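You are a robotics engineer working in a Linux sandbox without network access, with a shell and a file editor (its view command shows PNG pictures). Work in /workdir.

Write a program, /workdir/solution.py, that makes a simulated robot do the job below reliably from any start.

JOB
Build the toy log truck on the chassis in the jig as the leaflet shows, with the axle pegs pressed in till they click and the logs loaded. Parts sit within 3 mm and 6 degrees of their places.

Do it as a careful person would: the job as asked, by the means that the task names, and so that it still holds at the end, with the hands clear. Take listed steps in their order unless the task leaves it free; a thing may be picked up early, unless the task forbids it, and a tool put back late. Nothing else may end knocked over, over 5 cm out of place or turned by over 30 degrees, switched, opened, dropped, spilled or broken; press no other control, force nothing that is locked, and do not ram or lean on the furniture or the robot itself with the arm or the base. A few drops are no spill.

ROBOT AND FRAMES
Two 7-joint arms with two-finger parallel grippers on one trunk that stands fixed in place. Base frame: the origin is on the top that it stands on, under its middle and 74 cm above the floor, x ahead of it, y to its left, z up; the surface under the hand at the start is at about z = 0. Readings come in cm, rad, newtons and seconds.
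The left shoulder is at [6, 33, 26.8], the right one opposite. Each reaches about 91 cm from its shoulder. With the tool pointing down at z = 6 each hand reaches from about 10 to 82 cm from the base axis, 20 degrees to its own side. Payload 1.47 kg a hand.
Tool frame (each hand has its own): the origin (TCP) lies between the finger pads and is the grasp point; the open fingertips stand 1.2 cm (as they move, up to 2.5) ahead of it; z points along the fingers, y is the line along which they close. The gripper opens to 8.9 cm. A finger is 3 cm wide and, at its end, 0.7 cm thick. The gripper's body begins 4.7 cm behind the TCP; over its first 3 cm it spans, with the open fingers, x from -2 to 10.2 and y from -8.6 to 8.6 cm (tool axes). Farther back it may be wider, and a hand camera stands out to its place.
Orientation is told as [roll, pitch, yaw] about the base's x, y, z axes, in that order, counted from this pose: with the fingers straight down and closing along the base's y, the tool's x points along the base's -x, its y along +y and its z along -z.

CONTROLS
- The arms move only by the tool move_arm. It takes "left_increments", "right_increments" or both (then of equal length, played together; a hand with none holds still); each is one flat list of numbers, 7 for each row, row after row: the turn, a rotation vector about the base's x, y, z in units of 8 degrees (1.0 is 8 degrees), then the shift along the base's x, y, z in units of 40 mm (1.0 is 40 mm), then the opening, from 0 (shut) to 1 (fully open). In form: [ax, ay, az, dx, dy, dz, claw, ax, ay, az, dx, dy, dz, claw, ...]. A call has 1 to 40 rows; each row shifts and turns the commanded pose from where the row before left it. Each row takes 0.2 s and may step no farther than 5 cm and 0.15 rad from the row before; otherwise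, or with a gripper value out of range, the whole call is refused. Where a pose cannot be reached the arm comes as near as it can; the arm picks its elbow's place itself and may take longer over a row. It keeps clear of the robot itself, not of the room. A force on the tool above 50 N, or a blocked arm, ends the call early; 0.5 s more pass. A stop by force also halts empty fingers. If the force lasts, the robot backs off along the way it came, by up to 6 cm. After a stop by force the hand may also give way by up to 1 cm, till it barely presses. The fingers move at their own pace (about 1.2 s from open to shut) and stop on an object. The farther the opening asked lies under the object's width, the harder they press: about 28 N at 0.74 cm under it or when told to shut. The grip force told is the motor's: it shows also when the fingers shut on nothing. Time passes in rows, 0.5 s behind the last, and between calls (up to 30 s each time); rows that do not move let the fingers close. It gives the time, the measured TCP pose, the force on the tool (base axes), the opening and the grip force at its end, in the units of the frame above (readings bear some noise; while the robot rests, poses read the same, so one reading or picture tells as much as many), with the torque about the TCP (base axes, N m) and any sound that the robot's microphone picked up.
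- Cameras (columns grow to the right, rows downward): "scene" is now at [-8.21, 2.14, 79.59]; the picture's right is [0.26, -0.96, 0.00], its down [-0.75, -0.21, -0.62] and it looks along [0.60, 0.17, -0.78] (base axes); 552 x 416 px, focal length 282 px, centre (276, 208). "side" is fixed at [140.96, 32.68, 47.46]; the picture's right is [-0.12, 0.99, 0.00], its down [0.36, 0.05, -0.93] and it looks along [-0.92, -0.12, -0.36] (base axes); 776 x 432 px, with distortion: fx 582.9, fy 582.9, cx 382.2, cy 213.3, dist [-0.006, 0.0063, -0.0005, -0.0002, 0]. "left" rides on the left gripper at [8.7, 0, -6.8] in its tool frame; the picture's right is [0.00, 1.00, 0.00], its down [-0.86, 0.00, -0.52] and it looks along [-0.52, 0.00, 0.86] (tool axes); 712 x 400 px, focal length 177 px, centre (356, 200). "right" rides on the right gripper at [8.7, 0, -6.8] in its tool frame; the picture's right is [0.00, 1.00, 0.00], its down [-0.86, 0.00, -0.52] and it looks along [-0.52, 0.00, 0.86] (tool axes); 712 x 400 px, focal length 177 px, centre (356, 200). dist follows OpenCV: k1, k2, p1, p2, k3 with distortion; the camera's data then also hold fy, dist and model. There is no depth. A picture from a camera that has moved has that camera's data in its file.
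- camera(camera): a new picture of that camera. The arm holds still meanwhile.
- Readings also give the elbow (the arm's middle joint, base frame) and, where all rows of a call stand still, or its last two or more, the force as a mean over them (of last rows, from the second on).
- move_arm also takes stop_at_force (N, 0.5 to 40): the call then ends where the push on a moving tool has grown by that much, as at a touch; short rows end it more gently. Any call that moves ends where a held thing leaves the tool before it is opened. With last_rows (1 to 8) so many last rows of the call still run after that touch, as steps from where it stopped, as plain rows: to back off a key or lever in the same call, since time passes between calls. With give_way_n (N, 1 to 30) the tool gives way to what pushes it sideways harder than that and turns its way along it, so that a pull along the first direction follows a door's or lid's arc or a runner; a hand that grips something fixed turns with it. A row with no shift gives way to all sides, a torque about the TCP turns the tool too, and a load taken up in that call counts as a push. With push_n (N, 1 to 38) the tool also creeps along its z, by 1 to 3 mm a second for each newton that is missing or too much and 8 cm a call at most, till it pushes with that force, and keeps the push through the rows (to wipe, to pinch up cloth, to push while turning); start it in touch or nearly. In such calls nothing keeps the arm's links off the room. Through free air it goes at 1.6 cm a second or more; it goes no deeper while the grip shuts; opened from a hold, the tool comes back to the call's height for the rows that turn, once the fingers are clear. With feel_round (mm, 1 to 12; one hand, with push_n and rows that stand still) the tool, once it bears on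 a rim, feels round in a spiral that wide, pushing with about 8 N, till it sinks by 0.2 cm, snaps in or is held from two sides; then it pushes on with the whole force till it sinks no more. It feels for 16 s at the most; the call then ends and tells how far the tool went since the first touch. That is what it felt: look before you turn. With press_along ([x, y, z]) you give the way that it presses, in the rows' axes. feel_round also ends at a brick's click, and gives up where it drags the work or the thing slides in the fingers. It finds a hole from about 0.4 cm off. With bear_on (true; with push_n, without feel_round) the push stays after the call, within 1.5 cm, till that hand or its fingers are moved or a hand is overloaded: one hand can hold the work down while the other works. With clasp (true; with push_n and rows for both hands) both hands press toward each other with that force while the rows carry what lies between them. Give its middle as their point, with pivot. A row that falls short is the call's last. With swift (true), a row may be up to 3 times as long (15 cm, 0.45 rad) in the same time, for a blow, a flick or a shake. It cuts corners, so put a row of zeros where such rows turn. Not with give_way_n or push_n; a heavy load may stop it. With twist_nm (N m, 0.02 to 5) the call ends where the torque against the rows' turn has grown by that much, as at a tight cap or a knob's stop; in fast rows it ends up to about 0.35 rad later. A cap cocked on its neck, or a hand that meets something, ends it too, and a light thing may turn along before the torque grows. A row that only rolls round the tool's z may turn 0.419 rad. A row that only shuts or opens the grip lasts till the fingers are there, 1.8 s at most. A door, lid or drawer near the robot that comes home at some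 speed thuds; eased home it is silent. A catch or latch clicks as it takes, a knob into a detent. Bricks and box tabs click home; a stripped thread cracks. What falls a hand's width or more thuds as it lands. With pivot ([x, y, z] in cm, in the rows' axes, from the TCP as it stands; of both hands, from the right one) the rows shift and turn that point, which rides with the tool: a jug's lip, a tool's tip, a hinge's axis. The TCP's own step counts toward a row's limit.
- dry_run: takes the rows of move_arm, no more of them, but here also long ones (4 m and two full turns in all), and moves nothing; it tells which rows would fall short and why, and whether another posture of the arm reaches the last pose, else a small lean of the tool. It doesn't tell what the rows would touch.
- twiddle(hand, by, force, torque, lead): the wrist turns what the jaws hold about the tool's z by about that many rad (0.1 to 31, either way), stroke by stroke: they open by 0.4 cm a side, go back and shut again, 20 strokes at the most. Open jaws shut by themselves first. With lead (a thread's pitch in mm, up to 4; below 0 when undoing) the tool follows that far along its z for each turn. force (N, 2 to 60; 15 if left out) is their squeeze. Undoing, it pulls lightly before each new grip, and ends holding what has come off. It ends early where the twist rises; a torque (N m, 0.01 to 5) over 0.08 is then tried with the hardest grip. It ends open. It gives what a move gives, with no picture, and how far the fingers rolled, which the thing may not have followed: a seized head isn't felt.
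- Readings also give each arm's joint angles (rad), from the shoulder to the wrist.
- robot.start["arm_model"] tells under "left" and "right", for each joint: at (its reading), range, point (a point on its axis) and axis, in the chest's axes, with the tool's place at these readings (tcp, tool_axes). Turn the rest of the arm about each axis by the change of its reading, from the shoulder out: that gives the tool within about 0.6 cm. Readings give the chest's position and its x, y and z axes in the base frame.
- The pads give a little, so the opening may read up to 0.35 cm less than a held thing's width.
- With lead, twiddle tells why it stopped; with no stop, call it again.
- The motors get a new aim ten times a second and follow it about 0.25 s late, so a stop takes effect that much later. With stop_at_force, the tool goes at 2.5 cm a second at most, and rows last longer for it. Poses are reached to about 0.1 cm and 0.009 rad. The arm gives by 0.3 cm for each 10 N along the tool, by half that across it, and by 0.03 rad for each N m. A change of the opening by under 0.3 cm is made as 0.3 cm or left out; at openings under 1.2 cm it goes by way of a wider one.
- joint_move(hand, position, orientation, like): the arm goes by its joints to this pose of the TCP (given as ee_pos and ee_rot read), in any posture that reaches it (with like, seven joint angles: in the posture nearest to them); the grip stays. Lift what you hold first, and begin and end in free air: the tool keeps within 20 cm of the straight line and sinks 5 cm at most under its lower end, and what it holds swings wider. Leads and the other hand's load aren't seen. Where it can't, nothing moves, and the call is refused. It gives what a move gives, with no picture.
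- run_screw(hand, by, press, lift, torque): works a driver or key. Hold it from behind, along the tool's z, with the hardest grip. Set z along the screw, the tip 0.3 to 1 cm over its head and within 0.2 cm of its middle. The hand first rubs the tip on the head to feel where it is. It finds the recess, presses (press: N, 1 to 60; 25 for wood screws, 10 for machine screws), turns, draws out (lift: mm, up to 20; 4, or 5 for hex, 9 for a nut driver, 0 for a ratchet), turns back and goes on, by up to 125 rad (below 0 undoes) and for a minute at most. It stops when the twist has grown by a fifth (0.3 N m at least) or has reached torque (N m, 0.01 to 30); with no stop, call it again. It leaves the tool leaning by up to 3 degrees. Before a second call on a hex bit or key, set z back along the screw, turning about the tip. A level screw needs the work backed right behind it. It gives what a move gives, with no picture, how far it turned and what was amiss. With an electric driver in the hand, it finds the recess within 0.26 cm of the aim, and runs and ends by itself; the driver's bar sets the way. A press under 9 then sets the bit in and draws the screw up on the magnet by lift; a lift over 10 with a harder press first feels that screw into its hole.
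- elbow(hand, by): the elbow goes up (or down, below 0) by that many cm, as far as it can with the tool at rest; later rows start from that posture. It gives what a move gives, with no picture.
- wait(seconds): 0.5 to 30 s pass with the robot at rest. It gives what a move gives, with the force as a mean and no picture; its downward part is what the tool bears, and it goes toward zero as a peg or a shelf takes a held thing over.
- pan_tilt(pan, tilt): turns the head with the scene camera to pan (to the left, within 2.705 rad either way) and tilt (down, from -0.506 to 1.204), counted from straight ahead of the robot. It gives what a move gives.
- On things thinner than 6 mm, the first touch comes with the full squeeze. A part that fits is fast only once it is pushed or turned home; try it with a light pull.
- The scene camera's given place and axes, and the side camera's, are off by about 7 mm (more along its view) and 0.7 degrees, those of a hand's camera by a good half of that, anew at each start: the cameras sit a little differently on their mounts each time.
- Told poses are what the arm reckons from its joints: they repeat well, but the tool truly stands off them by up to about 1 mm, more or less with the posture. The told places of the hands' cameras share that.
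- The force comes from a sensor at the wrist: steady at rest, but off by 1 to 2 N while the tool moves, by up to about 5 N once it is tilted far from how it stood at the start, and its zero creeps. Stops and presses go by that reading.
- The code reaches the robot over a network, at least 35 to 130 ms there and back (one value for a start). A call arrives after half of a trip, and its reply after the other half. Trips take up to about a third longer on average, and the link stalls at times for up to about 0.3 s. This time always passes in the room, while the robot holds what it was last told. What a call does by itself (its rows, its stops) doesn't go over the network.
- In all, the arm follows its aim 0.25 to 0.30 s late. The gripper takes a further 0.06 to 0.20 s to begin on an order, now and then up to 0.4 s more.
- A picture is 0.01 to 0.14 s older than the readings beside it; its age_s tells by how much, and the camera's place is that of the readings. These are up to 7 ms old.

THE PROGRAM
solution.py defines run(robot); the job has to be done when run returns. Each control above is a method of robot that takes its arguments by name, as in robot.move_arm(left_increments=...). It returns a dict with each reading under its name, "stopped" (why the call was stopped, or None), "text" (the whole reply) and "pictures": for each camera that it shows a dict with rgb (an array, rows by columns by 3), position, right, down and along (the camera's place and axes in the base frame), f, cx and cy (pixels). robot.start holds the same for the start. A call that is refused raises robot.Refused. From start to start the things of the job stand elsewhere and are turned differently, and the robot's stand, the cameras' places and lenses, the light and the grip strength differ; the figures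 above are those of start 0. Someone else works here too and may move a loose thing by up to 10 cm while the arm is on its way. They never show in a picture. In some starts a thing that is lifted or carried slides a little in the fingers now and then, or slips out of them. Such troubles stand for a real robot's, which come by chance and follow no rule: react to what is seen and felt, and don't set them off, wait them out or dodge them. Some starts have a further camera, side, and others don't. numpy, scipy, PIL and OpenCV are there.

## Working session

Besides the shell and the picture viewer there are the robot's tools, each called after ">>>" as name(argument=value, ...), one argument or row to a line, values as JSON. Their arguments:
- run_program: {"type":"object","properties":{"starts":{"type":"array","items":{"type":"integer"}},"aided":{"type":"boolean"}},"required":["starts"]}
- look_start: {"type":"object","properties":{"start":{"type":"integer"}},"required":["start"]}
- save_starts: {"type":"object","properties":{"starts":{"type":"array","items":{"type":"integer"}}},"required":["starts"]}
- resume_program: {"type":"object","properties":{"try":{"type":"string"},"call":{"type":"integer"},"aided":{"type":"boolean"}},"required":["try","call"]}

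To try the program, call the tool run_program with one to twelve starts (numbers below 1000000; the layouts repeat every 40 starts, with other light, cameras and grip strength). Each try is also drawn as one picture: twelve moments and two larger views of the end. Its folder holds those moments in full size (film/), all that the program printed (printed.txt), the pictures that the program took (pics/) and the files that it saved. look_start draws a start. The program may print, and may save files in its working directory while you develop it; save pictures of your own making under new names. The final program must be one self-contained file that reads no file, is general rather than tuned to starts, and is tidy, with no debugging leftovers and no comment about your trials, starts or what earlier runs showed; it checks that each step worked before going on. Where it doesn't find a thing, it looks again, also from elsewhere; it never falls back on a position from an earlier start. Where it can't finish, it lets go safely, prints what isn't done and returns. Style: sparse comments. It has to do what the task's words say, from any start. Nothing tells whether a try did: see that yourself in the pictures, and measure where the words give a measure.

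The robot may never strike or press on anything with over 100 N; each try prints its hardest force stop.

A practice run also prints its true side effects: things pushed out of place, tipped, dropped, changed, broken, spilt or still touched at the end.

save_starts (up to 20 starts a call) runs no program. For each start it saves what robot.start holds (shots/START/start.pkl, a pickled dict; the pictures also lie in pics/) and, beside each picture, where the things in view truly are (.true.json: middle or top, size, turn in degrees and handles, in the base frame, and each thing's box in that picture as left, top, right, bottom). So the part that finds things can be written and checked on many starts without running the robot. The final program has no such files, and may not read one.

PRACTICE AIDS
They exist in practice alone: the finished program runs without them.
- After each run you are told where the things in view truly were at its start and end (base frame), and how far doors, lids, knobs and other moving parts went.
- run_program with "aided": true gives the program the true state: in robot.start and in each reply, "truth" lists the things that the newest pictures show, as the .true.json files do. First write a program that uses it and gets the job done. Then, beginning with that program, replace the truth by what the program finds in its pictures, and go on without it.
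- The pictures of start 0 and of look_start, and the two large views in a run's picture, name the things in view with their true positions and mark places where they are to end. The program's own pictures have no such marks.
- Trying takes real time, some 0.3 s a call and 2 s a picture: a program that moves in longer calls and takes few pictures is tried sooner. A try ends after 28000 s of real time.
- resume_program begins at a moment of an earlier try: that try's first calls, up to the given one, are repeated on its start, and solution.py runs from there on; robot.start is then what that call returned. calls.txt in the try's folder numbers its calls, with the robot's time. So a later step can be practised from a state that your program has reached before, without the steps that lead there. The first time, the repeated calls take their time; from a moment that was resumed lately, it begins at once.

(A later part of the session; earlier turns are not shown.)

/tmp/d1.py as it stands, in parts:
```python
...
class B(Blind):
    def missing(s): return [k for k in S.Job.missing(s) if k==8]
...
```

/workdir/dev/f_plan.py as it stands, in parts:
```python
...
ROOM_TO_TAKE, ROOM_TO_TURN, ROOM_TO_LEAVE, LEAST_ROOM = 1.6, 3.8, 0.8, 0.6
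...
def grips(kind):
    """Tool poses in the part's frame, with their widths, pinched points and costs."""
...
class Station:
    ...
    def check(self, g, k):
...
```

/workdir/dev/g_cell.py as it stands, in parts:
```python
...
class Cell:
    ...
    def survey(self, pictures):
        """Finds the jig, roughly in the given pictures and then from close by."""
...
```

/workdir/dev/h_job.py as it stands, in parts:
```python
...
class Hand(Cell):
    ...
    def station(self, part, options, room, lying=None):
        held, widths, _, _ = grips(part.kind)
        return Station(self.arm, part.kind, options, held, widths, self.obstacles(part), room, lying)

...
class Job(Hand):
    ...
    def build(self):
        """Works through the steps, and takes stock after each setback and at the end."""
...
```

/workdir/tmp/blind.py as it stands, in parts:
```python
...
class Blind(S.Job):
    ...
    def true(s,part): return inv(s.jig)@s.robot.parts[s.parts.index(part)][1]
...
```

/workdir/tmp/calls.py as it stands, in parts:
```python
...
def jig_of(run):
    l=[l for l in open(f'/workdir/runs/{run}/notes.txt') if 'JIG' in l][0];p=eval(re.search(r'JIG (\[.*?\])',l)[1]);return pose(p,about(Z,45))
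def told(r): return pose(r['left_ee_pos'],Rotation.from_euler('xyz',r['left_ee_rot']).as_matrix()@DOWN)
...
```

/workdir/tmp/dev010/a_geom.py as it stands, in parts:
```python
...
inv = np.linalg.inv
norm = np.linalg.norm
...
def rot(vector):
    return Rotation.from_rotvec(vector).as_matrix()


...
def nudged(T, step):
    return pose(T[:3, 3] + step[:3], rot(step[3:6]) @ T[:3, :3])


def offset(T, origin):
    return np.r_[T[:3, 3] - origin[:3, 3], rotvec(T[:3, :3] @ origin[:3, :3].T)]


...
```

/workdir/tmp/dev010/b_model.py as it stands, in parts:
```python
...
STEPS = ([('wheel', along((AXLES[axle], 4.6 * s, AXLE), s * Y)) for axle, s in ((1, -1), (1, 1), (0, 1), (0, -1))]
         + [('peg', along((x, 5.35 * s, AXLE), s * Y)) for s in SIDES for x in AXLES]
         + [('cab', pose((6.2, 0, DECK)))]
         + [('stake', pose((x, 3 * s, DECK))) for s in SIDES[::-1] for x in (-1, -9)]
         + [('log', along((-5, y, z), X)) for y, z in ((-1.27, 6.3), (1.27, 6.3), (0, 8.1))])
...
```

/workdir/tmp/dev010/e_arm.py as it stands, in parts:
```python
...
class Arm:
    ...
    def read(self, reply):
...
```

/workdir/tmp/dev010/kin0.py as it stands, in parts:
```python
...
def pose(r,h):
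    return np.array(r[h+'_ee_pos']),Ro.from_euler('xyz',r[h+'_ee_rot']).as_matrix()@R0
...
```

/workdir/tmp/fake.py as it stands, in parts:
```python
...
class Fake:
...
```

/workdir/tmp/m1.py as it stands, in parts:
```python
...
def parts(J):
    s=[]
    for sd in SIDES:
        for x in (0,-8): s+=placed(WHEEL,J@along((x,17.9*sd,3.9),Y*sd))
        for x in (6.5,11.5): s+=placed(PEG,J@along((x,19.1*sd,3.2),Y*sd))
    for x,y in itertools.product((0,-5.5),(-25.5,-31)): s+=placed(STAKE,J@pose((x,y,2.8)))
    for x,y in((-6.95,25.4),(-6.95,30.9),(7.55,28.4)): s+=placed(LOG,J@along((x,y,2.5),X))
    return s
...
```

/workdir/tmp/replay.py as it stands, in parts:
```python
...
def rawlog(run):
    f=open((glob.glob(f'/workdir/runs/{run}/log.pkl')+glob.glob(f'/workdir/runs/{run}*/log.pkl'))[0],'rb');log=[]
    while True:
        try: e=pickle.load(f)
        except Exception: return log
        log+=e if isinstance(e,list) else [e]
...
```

```bash
cd /workdir; cat tmp/blind2.py; cat tmp/blind.py; cat tmp/fake.py | head -70
```

```text
"""recovery logic test: python3 tmp/blind2.py KIND SEED0 SEED1"""
import sys;kind,a,b=sys.argv[1],int(sys.argv[2]),int(sys.argv[3]);sys.argv=sys.argv[:1]
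exec(open('/workdir/tmp/blind.py').read())
for seed in range(a,b):
    dice=np.random.default_rng(seed);i=[1,3,6,8,9,12,14,25,36,15][seed%10]
    f=Fake(i);steps=[k for k,s in enumerate(STEPS) if s[0]==kind];step=dice.choice(steps)
    job=Blind(f)
    for k in range(step):
        n=[n for n,p in enumerate(job.parts) if p.kind==STEPS[k][0] and p.step is None][0]
        job.parts[n].pose,job.parts[n].step,job.parts[n].locked=STEPS[k][1],k,STEPS[k][0]=='peg';f.parts[n][1]=f.J@STEPS[k][1]
    n=[n for n,p in enumerate(job.parts) if p.kind==kind and p.step is None][0];job.parts[n].pose=None
    room=Room([s for s in JIG if PAINTS[s[3]]!='board']+[x for m,(k,P) in enumerate(f.parts) if m!=n for x in placed(SHAPES[k],inv(f.J)@P)])
    while True:
        c=STEPS[step][1][:2,3] if dice.random()<.5 else HOLDERS.get(kind,[STEPS[step][1]])[0][:2,3]
        spot=c+dice.normal(0,7,2)
        opts=resting_poses(kind,(0,0));T=opts[dice.integers(len(opts))][0];T=pose((*spot,0),about(Z,dice.uniform(0,360)))@T
        pts=apply(T,part_points(kind))
        if room.gaps(pts,1,False).min()>.02 and pts[:,0].min()>-19.5 and pts[:,0].max()<14.4 and np.abs(pts[:,1]).max()<35: break
    f.parts[n][1]=f.J@T
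    job.missing=lambda job=job,step=step:[k for k in S.Job.missing(job) if k<=steps[-1]]
    t=time.time()
    with contextlib.redirect_stdout(io.StringIO()): job.build()
    print(kind,seed,step,spot.round(1),'gap',room.gaps(pts,3,False).min().round(1),'FAIL' if job.missing() else 'ok',f'{f.t:.0f}s cpu{time.time()-t:.0f}',*dict.fromkeys(job.out),flush=True)
"""picture-free run of the job logic: python3 tmp/blind.py LAYOUTS"""
import sys,io,contextlib,time;sys.path.insert(0,'/workdir/tmp')
from fake import *
class V: support=1
class Blind(S.Job):
    def survey(s,p):
        s.jig=s.arm.frame=s.robot.J;s.surveyed=True;s.arm.swing(pose((2,4,33),hand_axes(-90,25)));s.out=[];return s.overview()
    def look(s):
        v=V();v.tool=s.arm.pose;return v
    def true(s,part): return inv(s.jig)@s.robot.parts[s.parts.index(part)][1]
    def see(s,part,T,*a,**k):
        L=s.true(part)
        if part.kind!='cab': L=pose(L[:3,3],turn_onto(T[:3,2],L[:3,2]*np.sign(L[:3,2]@T[:3,2]))@T[:3,:3])
        return L,1
    def check_load(s): return False
    def is_there(s,p,v): return near(p.kind,s.true(p),p.pose,.3,6)
    def find(s,part,views):
        part.pose=s.true(part);n=len(s.look_at(part.middle));s.out+=[f'views{n}']*(n<3);return True
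    def take(s,part,plan):
        start,grip,width=part.pose,plan.approach,plan.width;T=start@grip;st,bd,tw=s.arm.strain(T)
        if part.kind=='cab': s.out.append(f'cab@{len(STEPS)-len(s.missing())}(c{plan.cost:.0f}{"A"*(plan.room>2)} l{angle(T[:3,2],-Z):.0f} s{st:.2f})')
        s.out+=[f'{part.kind}{plan.cost:.0f}']*int(part.kind!='cab' and plan.cost>9)
        if os.environ.get('V'): print(part.kind,start[:3,3].round(1),f'c{plan.cost:.1f} head {np.degrees(np.arctan2(T[1,0],T[0,0])):.0f} lean {np.degrees(np.arcsin(T[2,0])):.0f} st {st:.2f} bd {bd:.2f} tw {tw:.1f} ->',plan.end[:3,3].round(1),plan.end[:3,0].round(1),np.round(s.arm.strain(plan.end@plan.grip),2),file=sys.stderr)
        super().take(part,plan)
    def note(s,tag,*a):
        if tag.startswith('SETBACK'): s.out.append(tag)
for i in map(int,sys.argv[1:]):
    hits={}
    def hook(f):
        T=inv(f.J)@f.T['left']
        if T[2,3]>22 or not job.surveyed: return
        st,bd,tw=job.arm.strain(T)
        if st>.99 or abs(tw)>2.9 or st<.215 or bd<-.05: hits.setdefault(f'strain{job.missing()[0]}',f'{st:.2f},{bd:.2f},{tw:.1f},{T[:3,3].round()}')
        if f.w['left']<.1: return
        others=[p for p in f.parts if not(f.held and p is f.held[0]) and norm(p[1][:3,3]-f.T['left'][:3,3])>(8 if p[0]=='cab' and job.missing()[:1]==[8] else 5)]
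        room=Room(JIG+[x for k,P in others for x in placed(SHAPES[k],inv(f.J)@P)])
        if room.spare([(p,-.05) for p,_ in hand_points(round(f.w['left'],1))],[T],0)<0: hits.setdefault(f'hit{(job.missing()+[16])[0]}',f'{T[:3,3].round(1)},{f.w["left"]:.1f}')
    f=Fake(i,hook);job=Blind(f);t=time.time()
    with contextlib.redirect_stdout(io.StringIO()): job.build();job.finish()
    print(i,job.missing(),f'{f.t:.0f}s',*job.out,*[k+':'+v for k,v in hits.items()],flush=True)
"""kinematic stand-in robot: python3 tmp/fake.py LAYOUT"""
import sys,os,pickle
sys.path.insert(0,'/workdir/tmp');import truth
import importlib.util
spec=importlib.util.spec_from_file_location('sol','/workdir/solution.py');S=importlib.util.module_from_spec(spec);spec.loader.exec_module(S)
globals().update({k:v for k,v in vars(S).items() if not k.startswith('__')})
NOM=pose((8.64,0,-6.86),Rotation.from_matrix(np.array([[0,-.8557,-.5174],[1,0,0],[0,-.5174,.8557]])).as_matrix())
def cab_pose(i):
    t=[t for t in truth.things(i) if 'cab' in t['name']][0]
    d=np.array(t['centre'])-truth.origin(i)-4*truth.U;out=truth.U if d@truth.U-14.5>-(d@truth.V)-35 else -truth.V
    R=about(np.cross(Z,out),t['tilt'])@about(Z,t['yaw']-90)
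    return pose(np.array(t['centre'])-2.9*R[:,2],R),t
class Fake:
    class Refused(Exception): pass
    def __init__(s,i,hook=None):
        s.start=pickle.load(open(f'/workdir/shots/{i}/start.pkl','rb'));s.hook=hook;s.heard=None;s.n=0
        s.J=pose(truth.origin(i)+4*truth.U,about(Z,45));s.t=0
        s.T={h:pose(s.start[h+'_ee_pos'],Rotation.from_euler('xyz',s.start[h+'_ee_rot']).as_matrix()@DOWN) for h in('left','right')}
        s.w={'left':8.87,'right':8.87};s.held=None;s.f=0
        s.parts=[[k,s.J@T] for k in HOLDERS for T in HOLDERS[k]]+[['cab',cab_pose(i)[0]]]
        s.M=pose((.3,.14,-.5),rot([.006,0,.006]));s.start['truth']=truth.things(i)
    def reply(s,stop=None):
        r={'stopped':stop,'text':'','t':s.t,'heard':s.heard};s.heard=None
        for h,T in s.T.items():
            r.update({h+'_ee_pos':T[:3,3].round(2).tolist(),h+'_ee_rot':Rotation.from_matrix(T[:3,:3]@DOWN).as_euler('xyz').round(3).tolist(),h+'_force':[0,0,0],h+'_joint angles':[0,0,0,1,0,1,0],h+'_width':s.w[h],h+'_grasp_force':28 if s.held else 0})
        return r
    def wait(s,seconds): s.t+=seconds;return s.reply()
    def dry_run(s,**k): return {'text':'fake'}
    def pan_tilt(s,**k): return s.reply()
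    def joint_move(s,hand,position,orientation,like=None):
        s.T[hand]=pose(position,Rotation.from_euler('xyz',orientation).as_matrix()@DOWN);s.t+=4;return s.reply()
    def move_arm(s,left_increments=None,right_increments=None,stop_at_force=None):
        h='left' if left_increments else 'right';rows=np.reshape(left_increments or right_increments,(-1,7));s.t+=.65
        assert len(rows)<=40
        for r in rows:
            assert norm(r[3:6])*4<=5 and norm(r[:3])*np.radians(8)<=.15 and 0<=r[6]<=1,r
            s.t+=max(.2,norm(r[3:6])*4/2.5 if stop_at_force else 0)
            s.T[h]=T=nudged(s.T[h],np.r_[r[3:6]*4,r[:3]*np.radians(8)]);w=r[6]*8.88
            if h!='left': continue
            if abs(w-s.w[h])>.3 and not r[:6].any(): s.t+=1
            if s.held and w>s.w[h]:
                p=s.held[0];s.held=None;L=inv(s.J)@p[1];low=apply(L,part_points(p[0]))[:,2].min()
                if low<1.4: L=shifted(L,(1.4-low)*Z)
                for kind,g in STEPS:
                    if kind==p[0]!='peg' and near(kind,L,g,1.9 if kind=='log' else .5,4) and abs(L[1,3]-g[1,3])<.3: L=shifted(L,(g-L)[:3,3]*(0 if kind=='log' else 1,1,1))
                p[1]=s.J@L
            if not s.held and w<s.w[h]:
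                for p in s.parts:
                    for pt,cl,wd,_ in PINCHES[p[0]]:
                        q=apply(inv(T)@p[1],pt)
                        if p[0]=='wheel' and cl[2]: q=apply(inv(T)@p[1],(0,0,0))-1.7*Z
                        if p[0]!='cab' and abs(abs(p[1][:3,2]@T[:3,1])-cl[2])>.4: continue
                        if not s.held and w<wd<s.w[h]+.01 and abs(q[0])<1.5 and abs(q[1])<1.6 and -1<q[2]<finger_reach(wd) and (p[0]!='cab' or abs((p[1][:3,:3]@cl)@T[:3,1])>.8):
                            if p[0]=='cab':
                                c=p[1][:3,:3]@cl;P=pose(apply(p[1],pt));p[1]=P@pose(turn=turn_onto(c*np.sign(c@T[:3,1]),T[:3,1]))@inv(P)@p[1]
                            s.held=(p,inv(T)@p[1]);s.w[h]=wd
            if s.held: s.held[0][1]=T@s.held[1]
            else: s.w[h]=w
            if not s.held and s.w[h]<.1:
                for p in s.parts:
                    for kind,g in STEPS[4:8]:
                        g=s.J@g;q=apply(inv(g),T[:3,3]);o=standing_out(p[1],g)
                        if p[0]=='peg' and o<3 and T[2,3]<6 and abs(np.hypot(q[0],q[1])-1.1)<.5 and 0<q[2]-2.4<o+.2:
                            p[1]=shifted(g,max(q[2]-2.6,-.1)*g[:3,2])
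                            if q[2]-2.6<-.05<o: s.heard='snap'
            if s.hook:
                stop=s.hook(s)
                if stop: return s.reply(stop)
        return s.reply()
    def camera(s,camera):
```

```bash
cd /workdir; export OMP_NUM_THREADS=1 OPENBLAS_NUM_THREADS=1; (timeout 560 python3 tmp/blind2.py peg 0 40 > tmp/b_peg.txt 2>&1 &) ; timeout 560 python3 tmp/blind2.py log 0 40 > tmp/b_log.txt 2>&1; sleep 5; grep -c . tmp/b_peg.txt tmp/b_log.txt; grep FAIL tmp/b_peg.txt tmp/b_log.txt | cut -c1-150
```

```text
tmp/b_peg.txt:11
tmp/b_log.txt:40
tmp/b_peg.txt:peg 1 5 [ 2.8 -1.3] gap 0.1 FAIL 242s cpu54 SETBACK there is no way to put the peg in
tmp/b_peg.txt:peg 9 5 [-5.  -0.8] gap 0.1 FAIL 209s cpu54 SETBACK there is no way to take the peg
```

```bash
cd /workdir; pkill -f blind2; export OMP_NUM_THREADS=1 OPENBLAS_NUM_THREADS=1; cat > tmp/case.py <<'E'
import sys;args=sys.argv[1:];sys.argv=sys.argv[:1]
exec(open('/workdir/tmp/blind.py').read())
def setup(i,step,kind,T,n=None):
    f=Fake(i);job=Blind(f)
    for k in range(step):
        c=[m for m,p in enumerate(job.parts) if p.kind==STEPS[k][0] and p.step is None]
        m=min(c,key=lambda m:norm((job.parts[m].pose-STEPS[k][1])[:3,3]) if job.parts[m].pose is not None else 0)
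        job.parts[m].pose,job.parts[m].step,job.parts[m].locked=STEPS[k][1],k,STEPS[k][0]=='peg';f.parts[m][1]=f.J@STEPS[k][1]
    c=[m for m,p in enumerate(job.parts) if p.kind==kind and p.step is None]
    n=min(c,key=lambda m:norm((job.parts[m].pose-STEPS[step][1])[:3,3])) if n is None else n
    f.parts[n][1]=f.J@T;job.parts[n].pose=None
    return f,job,job.parts[n]
CASES={'26':(26,7,'peg',pose((9.07,-17.54,2.2),rot(np.radians([56.2,66.3,-46.2])))),
 '33':(33,7,'peg',pose((6.41,26.56,2.19),rot(np.radians([21,81.8,14.6])))),
 '19':(19,14,'log',pose((-5.49,6.99,2.52),rot(np.radians([.9,90.1,-4]))))}
if __name__=='__main__':
  for name in args:
    i,step,kind,T=CASES[name];f,job,part=setup(i,step,kind,T)
    print(name,kind,T[:3,3],T[:3,2].round(2))
    job.missing=lambda job=job:[k for k in S.Job.missing(job) if k<=step]
    t=time.time()
    with contextlib.redirect_stdout(io.StringIO()): job.build()
    print('FAIL' if job.missing() else 'ok',f'{f.t:.0f}s cpu{time.time()-t:.0f}',*dict.fromkeys(job.out),flush=True)
E
python3 tmp/case.py 26 33 19; grep -n -E "TAKE|SETBACK|DROP|done|insert" runs/014_start26/notes.txt | sed -n '18,50p' | cut -c1-170
```

```text
26 peg [  9.07 -17.54   2.2 ] [ 0.36 -0.93  0.11]
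FAIL 156s cpu33 SETBACK there is no way to put the peg in
33 peg [ 6.41 26.56  2.19] [ 0.99 -0.09  0.1 ]
FAIL 157s cpu15 SETBACK there is no way to put the peg in
19 log [-5.49  6.99  2.52] [ 1.   -0.05 -0.  ]
FAIL 149s cpu83 SETBACK there is no way to put the log in
88:[145 209s] TAKE peg [ 11.5  -19.     3.21] px -1.20 depth 1.15 head -90 lean 15 roll 0 st 0.92 bend 0.82 tw 39 cost 2.6 w 1.46 room 1.6
90:[151 218s] DROP peg 4
91:[152 220s] SETBACK the peg slipped out of the fingers 0.00
108:[183 272s] TAKE peg [ 6.5  19.    3.21] px -0.95 depth 1.15 head 90 lean 0 roll 0 st 0.49 bend 0.51 tw -124 cost 2.8 w 1.46 room 1.6
118:[201 305s] insert peg [ 0.03 -0.06  0.11] [-0.4 -0.2 -0.1] 0.05 F [ 0.6 -6.5 -0.9] w 1.44
132:[221 327s] TAKE peg [11.5  19.    3.21] px 0.95 depth 1.15 head -90 lean 0 roll 0 st 0.55 bend 0.55 tw 60 cost 1.6 w 1.46 room 1.6
142:[238 348s] insert peg [-0.03  0.07 -0.09] [ 0.1  0.3 -0. ] 0.07 F [-1.3  7.5  1.3] w 1.44
155:[257 368s] SETBACK there is no way to put the peg in 0.00
170:[274 404s] SETBACK there is no way to put the peg in 0.00
185:[289 438s] SETBACK there is no way to put the peg in 0.00
200:[304 473s] SETBACK there is no way to put the peg in 0.00
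215:[319 507s] SETBACK there is no way to put the peg in 0.00
230:[334 541s] SETBACK there is no way to put the peg in 0.00
```

```bash
cd /workdir; export OMP_NUM_THREADS=1 OPENBLAS_NUM_THREADS=1; cat > tmp/c7.py <<'E'
exec(open('/workdir/tmp/case.py').read().split("if __name__")[0])
for name in ('33','19','26'):
    i,step,kind,T=CASES[name];f,job,part=setup(i,step,kind,T);job.survey(0)
    for p in job.parts:
        if p.pose is None: p.pose=job.true(p)
    held,widths,pinches,costs=grips(kind)
    for room in (ROOM_TO_TAKE,LEAST_ROOM):
        st=job.station(part,[(part.pose,0)],room,part.pose)
        fin=np.argwhere(np.isfinite(st.cost));t=time.time()
        for g,k in fin[:6000]: st.check(g,k)
        ok=np.argwhere(np.isfinite(st.cost)&st.checked)
        print(name,room,len(fin),len(ok),f'{time.time()-t:.0f}s',[(pinches[g].tolist(),round(float(st.cost[g,k]+costs[g]),1)) for g,k in ok[:4]])
E
python3 tmp/c7.py
```

```text
33 1.6 1 0 0s []
33 0.6 1 0 0s []
19 1.6 430 0 0s []
19 0.6 430 0 0s []
26 1.6 15 0 0s []
26 0.6 15 0 0s []
```

```bash
cd /workdir; sed -n '/^\[114 /,/^\[200 /p' runs/014_start33/notes.txt | grep -v -E " stock | creep |OVERVIEW" | cut -c1-200 | head -30; cat tmp/calls.py; python3 tmp/calls.py 014_start33 134 141
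```

```text
[114 183s] found <0.10 -0.06 -0.10 t174 y-72> wheel [ -7.55 -14.68   2.44] [-4.5  3.8 61.1] 0.94 jig [ 0.01 -0.03  0.05] 0.88
[114 183s] TAKE cab [-16.51 -12.67   1.45] px -0.60 depth 1.15 head -49 lean -15 roll 0 st 0.81 bend 1.14 tw -19 cost 1.6 w 5.0 room 1.6
[117 191s] pick <0.07 -0.01 -0.16 t0 y-139> cab [ 0.01 -0.03  0.04] [ 0.1  0.  -0. ] 0.96 jig [ 0.04 -0.02 -0.04] 0.93
[132 218s] TEXT move_arm left hand out of reach, approached as far as the arm can: row 21 (row 21: the arm would meet the robot's body; short by 0.2 cm and 0.14 rad)
[133 219s] TEXT move_arm left hand out of reach, approached as far as the arm can: row 1 (row 1: the arm would meet the robot's body; short by 2.5 cm and 0.0 rad)
[134 219s] aside cab [-0.11 -0.18  0.03] [-0.2  0.   0. ] 0.84 F [ 0.1  0.  -0.2] w 8.88
[134 219s] TAKE wheel [ -7.55 -14.68   2.44] px -0.00 depth 0.45 head -90 lean 6 roll 1 st 0.73 bend 0.63 tw 29 cost 27.2 w 4.98 room 1.6
[138 235s] pick <0.10 -0.06 -0.06 t174 y-72> wheel [-0.   -0.   -0.04] [ 0.5 -1.1  0.1] 0.99 jig [0.04 0.01 0.02] 0.83
[140 239s] SETBACK the hand does not get to the wheel 0.00
[154 265s] TAKE wheel [ -7.55 -14.68   2.44] px -0.60 depth 0.45 head -75 lean 5 roll 2 st 0.74 bend 0.65 tw 14 cost 27.3 w 4.98 room 1.6
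[157 273s] pick <0.10 -0.05 -0.05 t174 y-72> wheel [-0.01 -0.01 -0.05] [ 0.5 -1.2  0.1] 0.98 jig [0.05 0.04 0.03] 0.76
[159 277s] SETBACK the hand does not get to the wheel 0.00
[176 307s] TAKE wheel [ -7.55 -14.68   2.44] px -0.00 depth 0.45 head -90 lean 6 roll 1 st 0.73 bend 0.64 tw 29 cost 27.0 w 4.98 room 1.6
[179 316s] pick <0.10 -0.07 -0.04 t174 y-72> wheel [ 0.    0.01 -0.05] [ 0.1 -0.7  0.1] 0.99 jig [ 0.04 -0.01  0.03] 0.94
[194 338s] aside wheel [ 0.04 -0.02  0.04] [-0.2  0.6 -2.4] 0.92 F [-0.2  0.5  0.3] w 8.88
[194 338s] TAKE wheel [11.34 10.48  2.15] px -1.20 depth 0.45 head -119 lean 60 roll 0 st 0.74 bend 1.37 tw 144 cost 11.6 w 4.98 room 1.6
[197 346s] pick <-0.04 0.01 -0.14 t180 y-12> wheel [ 0.01 -0.01  0.01] [-0.  -0.5  0. ] 0.91 jig [ 0.01  0.03 -0.08] 0.84
[203 359s] held <-0.02 -0.03 -0.09 t90 y-1> wheel [ 0.01  0.01 -0.  ] [-0.3 -0.  -0. ] 0.34 jig [ 0.01  0.   -0.04] 0.71
[208 365s] insert wheel [ 0.09 -0.03  0.46] [ 0.3 -0.3  0.2] 0.44 F [0.1 0.5 5.1] w 5.0
[210 366s] held <-0.03 -0.00 -0.05 t86 y-2> wheel [ 0.01 -0.   -0.01] [-0.  0.  0.] 0.37 jig [ 0.02  0.   -0.03] 0.62
[215 372s] insert wheel [-0.05 -0.17  0.43] [ 0.1 -0.1 -0.2] 0.42 F [-1.7  0.4  7.5] w 4.96
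[217 373s] held <0.00 0.04 -0.09 t85 y-2> wheel [-0.01  0.   -0.01] [-0.1 -0.   0. ] 0.41 jig [ 0.03  0.01 -0.03] 0.67
[223 379s] insert wheel [-0.05  0.    0.44] [-0.4 -0.1 -0.1] 0.45 F [-0.9 -2.6  5.3] w 4.96
[225 380s] held <0.10 0.02 0.09 t92 y0> wheel [-0.05  0.01 -0.15] [0.1 0.  0. ] 0.43 jig [ 0.02  0.   -0.02] 0.51
[231 387s] insert wheel [-0.   -0.23  0.3 ] [0.6 0.3 0.2] 0.28 F [-1.6  2.3  8. ] w 4.96
[233 388s] held <0.03 0.02 0.10 t92 y0> wheel [ 0.02  0.01 -0.01] [-0.1 -0.   0. ] 0.42 jig [ 0.03  0.01 -0.03] 0.66
[238 394s] insert wheel [-0.03  0.11 -0.14] [ 0.2 -0.2  0.3] -0.15 F [-0.7 -0.6  5.5] w 4.96
[242 397s] done <0.03 0.03 -0.09 t90 y0> wheel [-0.04  0.03  0.02] [-0.1 -0.  -0.4] 0.71 jig [0.05 0.   0.01] 0.74
[242 397s] TAKE peg [  6.5  -19.     3.21] px -1.20 depth 1.15 head -90 lean 15 roll 0 st 0.86 bend 0.70 tw 44 cost 2.3 w 1.46 room 1.6
[245 402s] pick <0.01 -0.03 -0.07 t91 y-178> peg [-0.03 -0.01 -0.01] [ 1.6 -0.  -0.4] 0.96 jig [ 0.04  0.   -0.01] 0.87
"""python3 tmp/calls.py RUN A B: readings of some calls, in the jig's frame"""
exec(open('/workdir/tmp/replay.py').read())
import re
np.set_printoptions(precision=2,suppress=True,linewidth=200)
def jig_of(run):
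    l=[l for l in open(f'/workdir/runs/{run}/notes.txt') if 'JIG' in l][0];p=eval(re.search(r'JIG (\[.*?\])',l)[1]);return pose(p,about(Z,45))
def told(r): return pose(r['left_ee_pos'],Rotation.from_euler('xyz',r['left_ee_rot']).as_matrix()@DOWN)
if __name__=='__main__' and len(sys.argv)>3:
    run=sys.argv[1];log=rawlog(run);J=jig_of(run)
    for a,b in zip(sys.argv[2::2],sys.argv[3::2]):
      for i in range(int(a),int(b)+1):
        n,k,r=log[i]
        if 'left_ee_pos' not in r: print(i,n);continue
        T=inv(J)@told(r);rows=np.reshape(k.get('left_increments',[]),(-1,7))
        print(i,n[:4],len(rows),T[:3,3],'z',T[:3,2],'F',(np.array(r['left_force'])@J[:3,:3]).round(1),'M',np.array(r['left_wrist_torque'])@J[:3,:3],'w',r['left_width'],r['left_grasp_force'],'ask',rows[-1:,6]*8.88,(r['stopped'] or '')[:30],r.get('heard') or '')
134 camera
135 move 40 [-15.91  17.62  31.82] z [ 0.03 -0.31 -0.95] F [-0.1  0.  -0.3] M [-0.03 -0.03  0.01] w 6.57 0.1 ask [6.58]  
136 move 14 [ -1.53 -16.23  31.79] z [-0.01  0.13 -0.99] F [0.  0.6 1.3] M [-0.11 -0.01  0.  ] w 6.57 0.1 ask [6.58]  
137 move 6 [ -1.58 -16.22  11.68] z [-0.01  0.13 -0.99] F [-0.5  0.4  0.1] M [-0.06 -0.08 -0.01] w 6.57 0.1 ask [6.58]  
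138 camera
139 move 2 [ -1.56 -16.28   7.21] z [ 0.    0.14 -0.99] F [-0.4  0.6  0.3] M [-0.11 -0.06 -0.01] w 6.57 0.0 ask [6.58]  
140 move 1 [ -1.86 -15.96   6.93] z [ 0.    0.14 -0.99] F [-0.3  0.6  0.1] M [-0.08 -0.04 -0.01] w 6.57 0.1 ask [6.58]  
141 move 4 [ -1.87 -15.91   9.92] z [ 0.    0.14 -0.99] F [-0.3  0.6  0.4] M [-0.09 -0.05 -0.02] w 6.57 0.1 ask [6.58]  
```

```bash
cd /workdir; sed -n '/^\[499 /,/^\[545 /p' runs/014_start12/notes.txt | grep -v -E " creep |OVERVIEW" | cut -c1-200 | head -40;  sed -n '/^\[705 /,/^\[870 /p' runs/014_start12/notes.txt | grep -v -E " creep |OVERVIEW| stock (<[^>]*> )?(log|wheel)" | cut -c1-200 | head -50
```

```text
[499 749s] found <0.01 -0.00 -0.09 t90 y-181> stake [ -0.46 -14.6    2.08] [-62.3  79.6  77.6] 0.96 jig [ 0.03  0.03 -0.05] 0.95
[499 749s] TAKE stake [ -5.5 -31.    2.7] px 0.00 depth 1.15 head -75 lean 15 roll 0 st 0.90 bend 0.73 tw 7 cost 0.7 w 1.18 room 1.6
[502 756s] pick <0.07 -0.03 -0.04 t0 y90> stake [0. 0. 0.] [0. 0. 0.] 0.00 jig [ 0.02 -0.01 -0.02] 0.42
[502 756s] SETBACK the stake is not where it was 0.00
[519 788s] stock <-0.07 0.02 -0.03 t90 y0> wheel [ 0.03  0.06 -0.01] [ 0.3  0.  -0.1] 0.84 jig [ 0.   -0.01 -0.02] 0.88
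[519 788s] stock <-0.03 0.04 -0.02 t90 y-180> wheel [-0.01 -0.02 -0.02] [ 0.5 -0.  -0.5] 0.88 jig [ 0.   -0.01 -0.02] 0.88
[519 788s] stock <-0.00 0.02 -0.03 t90 y0> wheel [ 0.02 -0.02 -0.02] [ 0.  -0.  -0.9] 0.92 jig [ 0.   -0.01 -0.02] 0.88
[519 788s] stock <-0.05 0.09 -0.09 t90 y-180> wheel [ 0.   -0.07  0.04] [-0.8  0.  -0.3] 0.94 jig [ 0.   -0.01 -0.02] 0.88
[519 788s] stock <0.04 0.02 -0.03 t0 y119> stake [ 0.01  0.06 -0.02] [ 1.1  0.2 -0. ] 0.77 jig [ 0.   -0.01 -0.02] 0.88
[519 788s] stock <-0.03 0.10 -0.12 t0 y104> stake [0.01 0.1  0.08] [0.4 0.4 0. ] 0.68 jig [ 0.   -0.01 -0.02] 0.88
[519 788s] stock <0.00 0.02 -0.06 t90 y-181> stake [ 0.   -0.02 -0.03] [ 0.2 -0.  -0.2] 0.98 jig [ 0.   -0.01 -0.02] 0.88
[519 788s] stock <0.02 -0.00 -0.06 t90 y90> log [-0.04  0.06  0.03] [ 0.  -0.2 -0.3] 0.92 jig [ 0.   -0.01 -0.02] 0.88
[519 788s] stock <0.01 -0.03 -0.17 t90 y90> log [-0.04  0.11  0.14] [ 0.  -0.1  0.2] 0.71 jig [ 0.   -0.01 -0.02] 0.88
[519 788s] stock <-0.05 0.04 -0.10 t90 y90> log [-0.02  0.01  0.06] [-0.   0.2  0.2] 0.91 jig [ 0.   -0.01 -0.02] 0.88
[519 788s] stock <-10.24 -28.41 -1.82 t55 y104> cab [-0.11 -0.07  0.08] [ 0.  -0.2 -0.8] 0.07 jig [ 0.   -0.01 -0.02] 0.88
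[527 799s] stock <-10.41 -28.41 -1.81 t55 y104> cab [ 0.03 -0.14  0.07] [-1.3  0.5 -0.8] 0.07 jig [ 0.05 -0.01 -0.06] 0.97
[541 818s] found 0.00
[548 842s] found 0.00
[555 851s] found <0.03 0.03 -0.89 t0 y119> stake [-0.96  3.02  9.25] [-155.3  -90.8    0.4] 0.43 jig [ 0.04 -0.02 -0.02] 0.90
[563 862s] found 0.00
[577 885s] found 0.00
[584 895s] found 0.00
[590 904s] found 0.00
[604 928s] found <0.01 -0.09 -0.03 t90 y-181> stake [ -0.38 -11.32   2.2 ] [ 73.6  77.4 -70.2] 0.18 jig [ 0.04  0.01 -0.05] 0.93
[611 938s] found 0.00
[619 948s] found 0.00
[634 976s] found <0.04 0.02 -0.85 t0 y119> stake [-1.    3.05  9.2 ] [175.2 -40.8   1. ] 0.49 jig [ 0.04  0.01 -0.04] 0.91
[642 989s] found 0.00
[650 1000s] found <0.03 -0.11 -0.04 t90 y-181> stake [ -0.36 -11.3    2.16] [ 69.5  81.3 -77. ] 0.17 jig [ 0.04  0.02 -0.03] 0.93
[668 1030s] found 0.00
[672 1039s] TEXT move_arm left hand out of reach, approached as far as the arm can: row 7 (row 7: the arm would meet the robot's body; short by 2.9 cm and 0.035 rad)
[682 1064s] TEXT move_arm left hand out of reach, approached as far as the arm can: row 18 (row 18: the arm would meet the robot's body; short by 0.7 cm and 0.035 rad)
[683 1065s] TEXT move_arm left hand out of reach, approached as far as the arm can: row 1 (row 1: the arm would meet the robot's body; short by 2.8 cm and 0.0 rad)
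[684 1065s] found 0.00
[685 1068s] TEXT move_arm left hand out of reach, approached as far as the arm can: row 2 (row 2: the arm would meet the robot's body; short by 3.3 cm and 0.0 rad)
[686 1069s] TEXT move_arm left hand out of reach, approached as far as the arm can: row 4 (row 4: the arm would meet the robot's body; short by 0.5 cm and 0.035 rad)
[692 1086s] TEXT move_arm left hand out of reach, approached as far as the arm can: row 12 (row 12: the arm would meet the robot's body; short by 0.3 cm and 0.122 rad)
[693 1087s] TEXT move_arm left hand out of reach, approached as far as the arm can: row 1 (row 1: the arm would meet the robot's body; short by 0.1 cm and 0.14 rad)
[694 1088s] TEXT move_arm left hand out of reach, approached as far as the arm can: row 1 (row 1: the arm would meet the robot's body; short by 2.5 cm and 0.0 rad)
[696 1094s] TEXT move_arm left hand out of reach, approached as far as the arm can: row 2 (row 2: the arm would meet the robot's body; short by 2.9 cm and 0.0 rad)
[705 1111s] found 0.00
[742 1182s] found 0.00
[750 1193s] found <-30.49 -25.66 1.23 t90 y111> cab [25.44 -1.86  4.45] [ 67.2  75.1 -18. ] 0.00 jig [ 0.05  0.01 -0.04] 0.52
[758 1213s] found <-0.00 0.03 -0.09 t90 y111> cab [ -4.09 -27.05   5.25] [89.4 11.4 11.2] 0.91 jig [ 0.03  0.03 -0.07] 0.80
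[758 1213s] TAKE cab [ -4.09 -27.05   5.25] px -0.60 depth 0.45 head -76 lean 15 roll 0 st 0.92 bend 0.78 tw 8 cost 33.0 w 4.2 room 1.6
[761 1237s] pick <-0.01 0.06 -0.16 t90 y111> cab [ 0.01 -0.03  0.04] [-0.6 -0.1  0.1] 0.91 jig [ 0.02 -0.   -0.01] 0.37
[777 1264s] aside cab [ 0.06 -0.12  0.04] [-0.1  0.1  0.3] 0.98 F [-0.5 -0.2 -0.1] w 8.86
[777 1264s] TAKE cab [-1.99 10.47  3.95] px 0.00 depth 0.75 head -135 lean 60 roll 0 st 0.68 bend 1.47 tw 152 cost 8.4 w 4.2 room 1.6
[780 1274s] pick <-0.01 -0.01 -0.11 t90 y-123> cab [0.01 0.01 0.02] [-0.1 -0.3 -0. ] 0.98 jig [-0.01  0.04 -0.06] 0.88
[787 1290s] held <-0.01 -0.04 -0.06 t0 y90> cab [-0.01 -0.02  0.02] [0.  0.1 0.2] 0.70 jig [-0.    0.01 -0.06] 0.86
[793 1297s] insert cab [-0.08 -0.03  0.02] [-0.1  0.3 -0. ] 0.03 F [-1.7 -0.3  8. ] w 4.2
[797 1300s] done <0.03 0.05 -0.10 t0 y90> cab [-0.09  0.02  0.05] [-0.5  0.   0.2] 0.78 jig [ 0.02  0.04 -0.05] 0.91
[797 1300s] TAKE stake [ -0.46 -14.6    2.08] px -0.00 depth 0.45 head -91 lean 1 roll 0 st 0.76 bend 0.74 tw 34 cost 28.4 w 1.18 room 1.6
[800 1311s] pick <-0.01 -0.03 -0.08 t90 y-181> stake [ 0.02  0.03 -0.01] [-0.   0.   0.2] 0.97 jig [ 0.03 -0.02 -0.03] 0.99
[819 1340s] aside stake [0.07 0.18 0.06] [-0.9  0.1  0.2] 0.95 F [-0.3 -0.1  0. ] w 8.89
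[819 1340s] TAKE stake [11.37  9.08  2.05] px -1.20 depth 0.45 head -90 lean 61 roll -0 st 0.56 bend 0.33 tw 153 cost 11.0 w 1.18 room 1.6
[822 1348s] pick <-0.02 0.09 0.01 t90 y-180> stake [-0.01 -0.07 -0.1 ] [ 0.1 -0.  -0.6] 0.99 jig [-0.02  0.08 -0.08] 0.84
[827 1361s] held <-0.05 0.03 0.01 t1 y120> stake [-0.    0.06 -0.08] [1.  0.2 0. ] 0.90 jig [ 0.02  0.05 -0.07] 0.95
[834 1368s] insert stake [ 0.06 -0.01 -0.05] [ 0.1 -0.1 -0.1] -0.05 F [-1.1  0.   7.9] w 1.15
[838 1371s] done <-0.02 0.02 -0.06 t0 y120> stake [-0.    0.05  0.01] [0.9 0.7 0. ] 0.79 jig [ 0.01  0.06 -0.06] 0.95
[838 1371s] SETBACK no stake is to be found 0.00
[852 1398s] stock <-0.01 0.10 -0.05 t0 y119> stake [-0.    0.05  0.01] [ 0.9 -0.   0. ] 0.79 jig [ 0.02  0.01 -0.01] 0.89
[852 1398s] stock <-0.02 -0.00 -0.13 t0 y105> stake [-0.    0.06  0.09] [0.4 0.4 0. ] 0.70 jig [ 0.02  0.01 -0.01] 0.89
[852 1398s] stock <0.00 0.03 -0.07 t0 y120> stake [-0.01  0.02  0.02] [ 0.1 -0.   0. ] 0.74 jig [ 0.02  0.01 -0.01] 0.89
[852 1398s] stock <0.02 0.06 -0.07 t0 y90> cab [-0.07  0.04  0.02] [ 0.2 -0.2 -0.2] 0.86 jig [ 0.02  0.01 -0.01] 0.89
[868 1422s] found <0.04 -0.00 -0.07 t0 y88> stake [ -5.45 -31.04   2.73] [ -0.1   0.  152.8] 0.77 jig [ 0.05 -0.   -0.03] 0.90
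[868 1422s] TAKE stake [ -5.45 -31.04   2.73] px 0.60 depth 1.15 head -75 lean 15 roll -0 st 0.90 bend 0.71 tw 7 cost 1.2 w 1.18 room 1.6
[871 1428s] pick <0.04 -0.02 -0.06 t0 y88> stake [-0.01  0.04 -0.01] [0.6 0.3 0. ] 0.82 jig [ 0.02 -0.01 -0.03] 0.75
[877 1438s] held <0.04 0.09 -0.09 t0 y119> stake [-0.    0.01 -0.01] [0.2 0.2 0. ] 1.00 jig [ 0.05  0.02 -0.03] 0.94
[881 1443s] insert stake [-0.01 -0.05  0.02] [-0.1  0.2  0. ] 0.02 F [-1.6  1.5  7. ] w 1.15
[885 1446s] done <-0.07 0.02 -0.05 t0 y119> stake [-0.08  0.09  0.01] [ 0.1  0.4 -0. ] 0.82 jig [ 0.    0.04 -0.05] 0.91
[885 1446s] TAKE log [-6.95 25.4   2.5 ] px 0.00 depth 0.90 head -0 lean 0 roll -0 st 0.30 bend 0.44 tw -26 cost 4.1 w 2.18 room 1.6
[888 1452s] pick <0.01 0.04 -0.11 t90 y90> log [-0.04  0.03  0.07] [ 0.  -0.   0.1] 1.00 jig [ 0.01  0.01 -0.01] 0.89
[894 1464s] held <-0.03 0.00 -0.15 t90 y90> log [ 0.02 -0.    0.03] [-0.  -0.3 -0. ] 0.69 jig [ 0.04 -0.   -0.03] 0.94
[897 1470s] insert log [-0.05  0.16  0.04] [ 0.  -0.2 -0.1] 0.04 F [-0.6 -0.4 -0.3] w 2.17
[901 1473s] done <-0.06 0.05 -0.09 t90 y90> log [-0.04  0.09  0.06] [ 0.   0.1 -0.3] 0.53 jig [ 0.04 -0.04 -0.05] 0.93
[901 1473s] TAKE log [-6.95 30.9   2.5 ] px 0.00 depth 0.90 head -0 lean 0 roll -0 st 0.27 bend 0.45 tw -14 cost 7.9 w 2.18 room 1.6
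[904 1479s] pick <0.03 0.05 -0.09 t90 y90> log [-0.06  0.03  0.05] [0.  0.2 0.1] 0.98 jig [ 0.    0.01 -0.02] 0.77
[909 1490s] held <-0.05 -0.04 -0.15 t90 y90> log [-0.01  0.03  0.03] [ 0.  -0.1  0.1] 0.69 jig [ 0.06 -0.02 -0.01] 0.86
[912 1495s] insert log [ 0.01 -0.01  0.03] [0.1 0.2 0.1] 0.03 F [-0.5 -0.5 -0.2] w 2.17
[916 1498s] done <-0.02 0.03 -0.07 t90 y89> log [-0.01  0.06  0.03] [-0.  -0.  -0.4] 0.52 jig [ 0.07 -0.01 -0.03] 0.88
[916 1498s] TAKE log [ 7.52 28.4   2.5 ] px 0.00 depth 0.90 head -0 lean 0 roll -0 st 0.49 bend 0.49 tw -13 cost 3.1 w 2.18 room 1.6
[919 1502s] pick <-0.07 0.01 -0.06 t90 y90> log [-0.    0.03  0.02] [-0.  -0.3  0.1] 1.00 jig [-0.01  0.03 -0.01] 0.59
[925 1513s] held <0.04 0.03 -0.05 t90 y90> log [ 0.   -0.   -0.01] [-0.  -0.1 -0. ] 0.81 jig [ 0.04  0.01 -0.03] 0.94
[928 1518s] insert log [-0.18  0.23 -0.06] [-0.2 -0.1 -0.2] -0.06 F [-0.4 -0.3 -0.2] w 2.17
[932 1521s] done <-0.12 0.03 -0.12 t90 y90> log [-0.05  0.05  0.09] [-0.   0.4 -0.2] 0.94 jig [-0.    0.07 -0.08] 0.95
[946 1549s] stock <-0.04 0.01 -0.07 t0 y119> stake [ 0.02 -0.01  0.02] [ 0.7  0.1 -0. ] 0.71 jig [ 0.01  0.   -0.02] 0.90
[946 1549s] stock <0.01 0.09 -0.03 t0 y104> stake [-0.03  0.1  -0.01] [-0.   0.3 -0. ] 0.73 jig [ 0.01  0.   -0.02] 0.90
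[946 1549s] stock <0.04 0.01 -0.07 t0 y119> stake [-0.05  0.06  0.02] [ 0.9 -0.   0. ] 0.65 jig [ 0.01  0.   -0.02] 0.90
[946 1549s] stock <-0.01 -0.07 -0.08 t0 y119> stake [-0.08  0.12  0.04] [0.6 0.6 0. ] 0.72 jig [ 0.01  0.   -0.02] 0.90
```

```bash
cd /workdir; cat > tmp/c8.py <<'E'
import sys;sys.argv=sys.argv[:1]
exec(open('/workdir/tmp/calls.py').read())
run='014_start33';log=rawlog(run);J=jig_of(run);aim=None
for i in range(126,140):
    n,k,r=log[i]
    if 'left_ee_pos' not in r: continue
    T=told(r)
    if aim is None or n!='move_arm': aim=T
    else:
        for row in np.reshape(k['left_increments'],(-1,7)): aim=nudged(aim,np.r_[row[3:6]*4,row[:3]*np.radians(8)])
    print(i,n,len(k.get('left_increments',[]))//7,(inv(J)@T)[:3,3],'aim',(inv(J)@aim)[:3,3],offset(T,aim)[3:],np.array(r['left_joint angles']))
print(log[132][2]['text']);print([k for k in log[132][2]]); print(log[132][2]['stopped'])
E
python3 tmp/c8.py; grep -l "out of reach" runs/*/notes.txt
```

```text
126 move_arm 2 [-13.9   11.41  10.6 ] aim [-13.9   11.41  10.6 ] [0. 0. 0.] [ 0.52 -0.24 -0.43  2.64  0.12  0.89  0.8 ]
127 move_arm 11 [-10.26  12.92  13.72] aim [-10.38  12.93  13.78] [-0.  0.  0.] [ 0.57 -0.44 -0.5   2.69 -0.27  0.86  0.03]
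129 move_arm 4 [-10.33  23.94  13.8 ] aim [-10.37  23.98  13.78] [-0. -0.  0.] [ 0.29 -0.83 -0.55  2.9  -0.45  1.03 -0.11]
130 move_arm 2 [-10.31  23.91  13.8 ] aim [-10.37  23.98  13.76] [-0.  0.  0.] [ 0.3  -0.82 -0.55  2.9  -0.45  1.03 -0.11]
132 move_arm 40 [-19.91  27.03  27.36] aim [-25.92  28.86  27.33] [ 0.54  0.08 -0.91] [-0.15 -1.71 -0.08  2.9   0.06  1.6  -1.44]
133 move_arm 2 [-19.91  27.03  27.37] aim [-25.92  28.86  24.33] [ 0.54  0.08 -0.91] [-0.15 -1.71 -0.08  2.9   0.06  1.6  -1.44]
135 move_arm 40 [-15.91  17.62  31.82] aim [-21.93  19.51  28.81] [ 0.33  0.02 -1.02] [-0.15 -1.06  0.04  2.62  0.27  1.37 -0.99]
136 move_arm 14 [ -1.53 -16.23  31.79] aim [ -7.49 -14.39  28.74] [ 0.13  0.15 -1.05] [ 0.2   0.74  0.26  0.71 -0.22  1.83 -1.48]
137 move_arm 6 [ -1.58 -16.22  11.68] aim [ -7.52 -14.36   8.68] [ 0.13  0.14 -1.05] [ 0.12  0.69  0.26  1.38 -0.23  1.22 -1.41]
139 move_arm 2 [ -1.56 -16.28   7.21] aim [ -7.57 -14.41   4.2 ] [ 0.13  0.16 -1.05] [ 0.13  0.75  0.24  1.42 -0.26  1.13 -1.39]
t: 217.9
left_ee_pos: [20.88, 33.63, 27.43]
left_ee_rot: [-0.335, 0.18, 1.81]
left_force: [0.1, 0.1, -0.2]
left_wrist_torque: [-0.01, -0.01, 0.0]
left_width: 8.88
left_grasp_force: 0.0
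left_joint angles: [-0.147, -1.71, -0.082, 2.902, 0.058, 1.599, -1.438]
left_elbow: [-23.48, 29.1, 27.91]
left hand out of reach, approached as far as the arm can: row 21 (row 21: the arm would meet the robot's body; short by 0.2 cm and 0.14 rad)
right_ee_pos: [32.02, -46.94, 40.02]
right_ee_rot: [0.0, 0.0, 0.0]
right_force: [0.1, 0.2, -0.1]
right_wrist_torque: [-0.04, 0.02, 0.0]
right_width: 8.88
right_grasp_force: 0.0
right_joint angles: [0.916, -0.993, -0.668, 2.009, -0.592, 1.943, -2.871]
right_elbow: [-4.97, -52.72, 46.31]
left joints allow a turn about the tool's z of: [0.0, -1.92]
chest position: [-0.0, -0.0, 26.8]
chest axes: [[1.0, 0.0, 0.0], [0.0, 1.0, 0.0], [0.0, 0.0, 1.0]]
head pan, tilt: [0.365, 0.885]
['stopped', 'text', 't', 'left_ee_pos', 'left_ee_rot', 'left_force', 'left_wrist_torque', 'left_width', 'left_grasp_force', 'left_joint angles', 'left_elbow', 'left hand out of reach, approached as far as the arm can', 'right_ee_pos', 'right_ee_rot', 'right_force', 'right_wrist_torque', 'right_width', 'right_grasp_force', 'right_joint angles', 'right_elbow', "left joints allow a turn about the tool's z of", 'chest position', 'chest axes', 'head pan, tilt', 'truth', 'pictures']
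None
runs/008_start51/notes.txt
runs/008_start61/notes.txt
runs/014_start12/notes.txt
runs/014_start19/notes.txt
runs/014_start33/notes.txt
```

```bash
cd /workdir; sed -n '/^\[3[5-9][0-9] /,/^\[499 /p' runs/014_start12/notes.txt | grep -v -E " creep |OVERVIEW| stock (<[^>]*> )?(log|wheel|stake)" | cut -c1-180 | head -50; ls runs/014_start12 runs/014_start12/film
```

```text
[353 543s] TEXT move_arm heard: snap
[354 543s] pressed peg [ 0.01 -0.13  0.01] [0.4 0.2 0.1] 1.00 F [-1.6 11.3  4. ] w 0.0
[358 547s] TAKE peg [  9.67 -30.1    2.14] px -0.95 depth 0.45 head -47 lean 21 roll 0 st 0.97 bend 0.77 tw -16 cost 8.7 w 1.46 room 1.6
[361 552s] pick <0.03 0.07 -0.03 t83 y41> peg [ 0.01 -0.05 -0.03] [0.  0.1 0.1] 0.99 jig [ 0.02  0.05 -0.02] 0.71
[367 564s] held <-0.03 -0.01 -0.11 t89 y-180> peg [ 0.   -0.02  0.06] [-0.3  0.   0.3] 0.99 jig [ 0.   -0.03 -0.05] 0.87
[382 577s] insert peg [-0.01  0.09 -0.01] [0.6 0.2 0.6] 0.07 F [1.6 7.7 0.1] w 1.44
[397 599s] TEXT move_arm heard: snap
[398 599s] pressed peg [-0.04 -0.07  0.03] [0.4 0.2 0.4] 1.00 F [0.6 8.6 1.3] w 0.0
[402 603s] TAKE cab [-12.14 -28.96   1.46] px -0.00 depth 1.15 head -27 lean 15 roll 0 st 0.90 bend 0.88 tw -60 cost 1.8 w 4.2 room 1.6
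[404 609s] pick <-0.02 0.00 -0.13 t0 y-207> cab [ 0.01 -0.03  0.03] [ 0.1 -0.1 -0.1] 0.90 jig [0.06 0.01 0.03] 0.94
[410 620s] held <-0.04 0.07 -0.06 t0 y90> cab [ 0.    0.04 -0.07] [0.4 0.2 0.1] 0.94 jig [ 0.03  0.04 -0.01] 0.92
[416 626s] insert cab [-0.03 -0.02  0.04] [ 0.2  0.1 -0.3] 0.04 F [-1.3 -0.8  6.5] w 4.2
[420 629s] done <-0.02 0.11 -0.14 t0 y89> cab [-0.05  0.01  0.09] [ 0.5  0.1 -0.6] 0.80 jig [ 0.03  0.04 -0.05] 0.96
[420 629s] TAKE stake [  0.  -25.5   2.7] px 0.00 depth 1.15 head -60 lean 15 roll 0 st 0.86 bend 0.64 tw -5 cost 0.6 w 1.18 room 1.6
[423 634s] pick <0.02 0.02 -0.03 t0 y90> stake [-0.02  0.06 -0.01] [0.8 0.5 0. ] 0.78 jig [ 0.03 -0.02 -0.04] 0.86
[429 644s] held <0.01 0.07 -0.10 t0 y120> stake [-0.01  0.01  0.07] [-0.1  0.   0. ] 1.00 jig [ 0.02  0.01 -0.04] 0.95
[435 650s] insert stake [ 0.05 -0.03  0.04] [-0.2  0.2  0.1] 0.04 F [-1.2  0.6  6.6] w 1.19
[439 653s] done <-0.00 0.09 -0.05 t0 y120> stake [-0.04  0.05  0.01] [0.5 1.  0. ] 0.73 jig [ 0.03  0.   -0.04] 0.93
[439 653s] TAKE stake [ -5.5 -25.5   2.7] px 0.00 depth 1.15 head -75 lean 0 roll 0 st 0.93 bend 1.08 tw 7 cost 0.5 w 1.18 room 1.6
[442 658s] pick <-0.01 0.01 -0.05 t0 y90> stake [-0.01  0.08  0.01] [ 1.1  0.3 -0. ] 0.79 jig [ 0.03  0.   -0.04] 0.81
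[447 667s] held <-0.02 0.02 -0.04 t0 y105> stake [ 0.01 -0.01  0.04] [-0.4 -0.1 -0. ] 0.99 jig [ 0.04 -0.01 -0.05] 0.92
[453 673s] insert stake [ 0.03 -0.04  0.02] [-0.1 -0.3 -0.3] 0.02 F [-1.3  0.8  7.4] w 1.15
[457 676s] done <-0.06 0.04 -0.06 t0 y105> stake [-0.04  0.1   0.01] [ 1.   0.6 -0. ] 0.72 jig [ 0.02  0.01 -0.05] 0.90
[457 676s] TAKE stake [  0.  -31.    2.7] px 0.60 depth 1.15 head -60 lean 15 roll 0 st 0.93 bend 0.78 tw -7 cost 1.4 w 1.18 room 1.6
[460 681s] pick <0.03 -0.01 -0.02 t0 y90> stake [-0.03  0.07 -0.02] [0.7 0.4 0. ] 0.78 jig [ 0.03 -0.01 -0.01] 0.90
[463 687s] DROP stake 10
[464 690s] SETBACK the stake slipped out of the fingers 0.00
[481 722s] stock <-0.02 0.07 -0.07 t0 y90> cab [-0.03  0.03  0.02] [ 0.1 -0.1 -0.5] 0.88 jig [ 0.03 -0.   -0.01] 0.88
[499 749s] found <0.01 -0.00 -0.09 t90 y-181> stake [ -0.46 -14.6    2.08] [-62.3  79.6  77.6] 0.96 jig [ 0.03  0.03 -0.05] 0.95
runs/014_start12:
calls.txt
film
film.png
log.pkl
notes.txt
pics
printed.txt
solution.py

runs/014_start12/film:
00_0s.png
01_62s.png
02_108s.png
03_165s.png
04_254s.png
05_350s.png
06_551s.png
07_755s.png
08_934s.png
09_1092s.png
10_1347s.png
11_1552s.png
```

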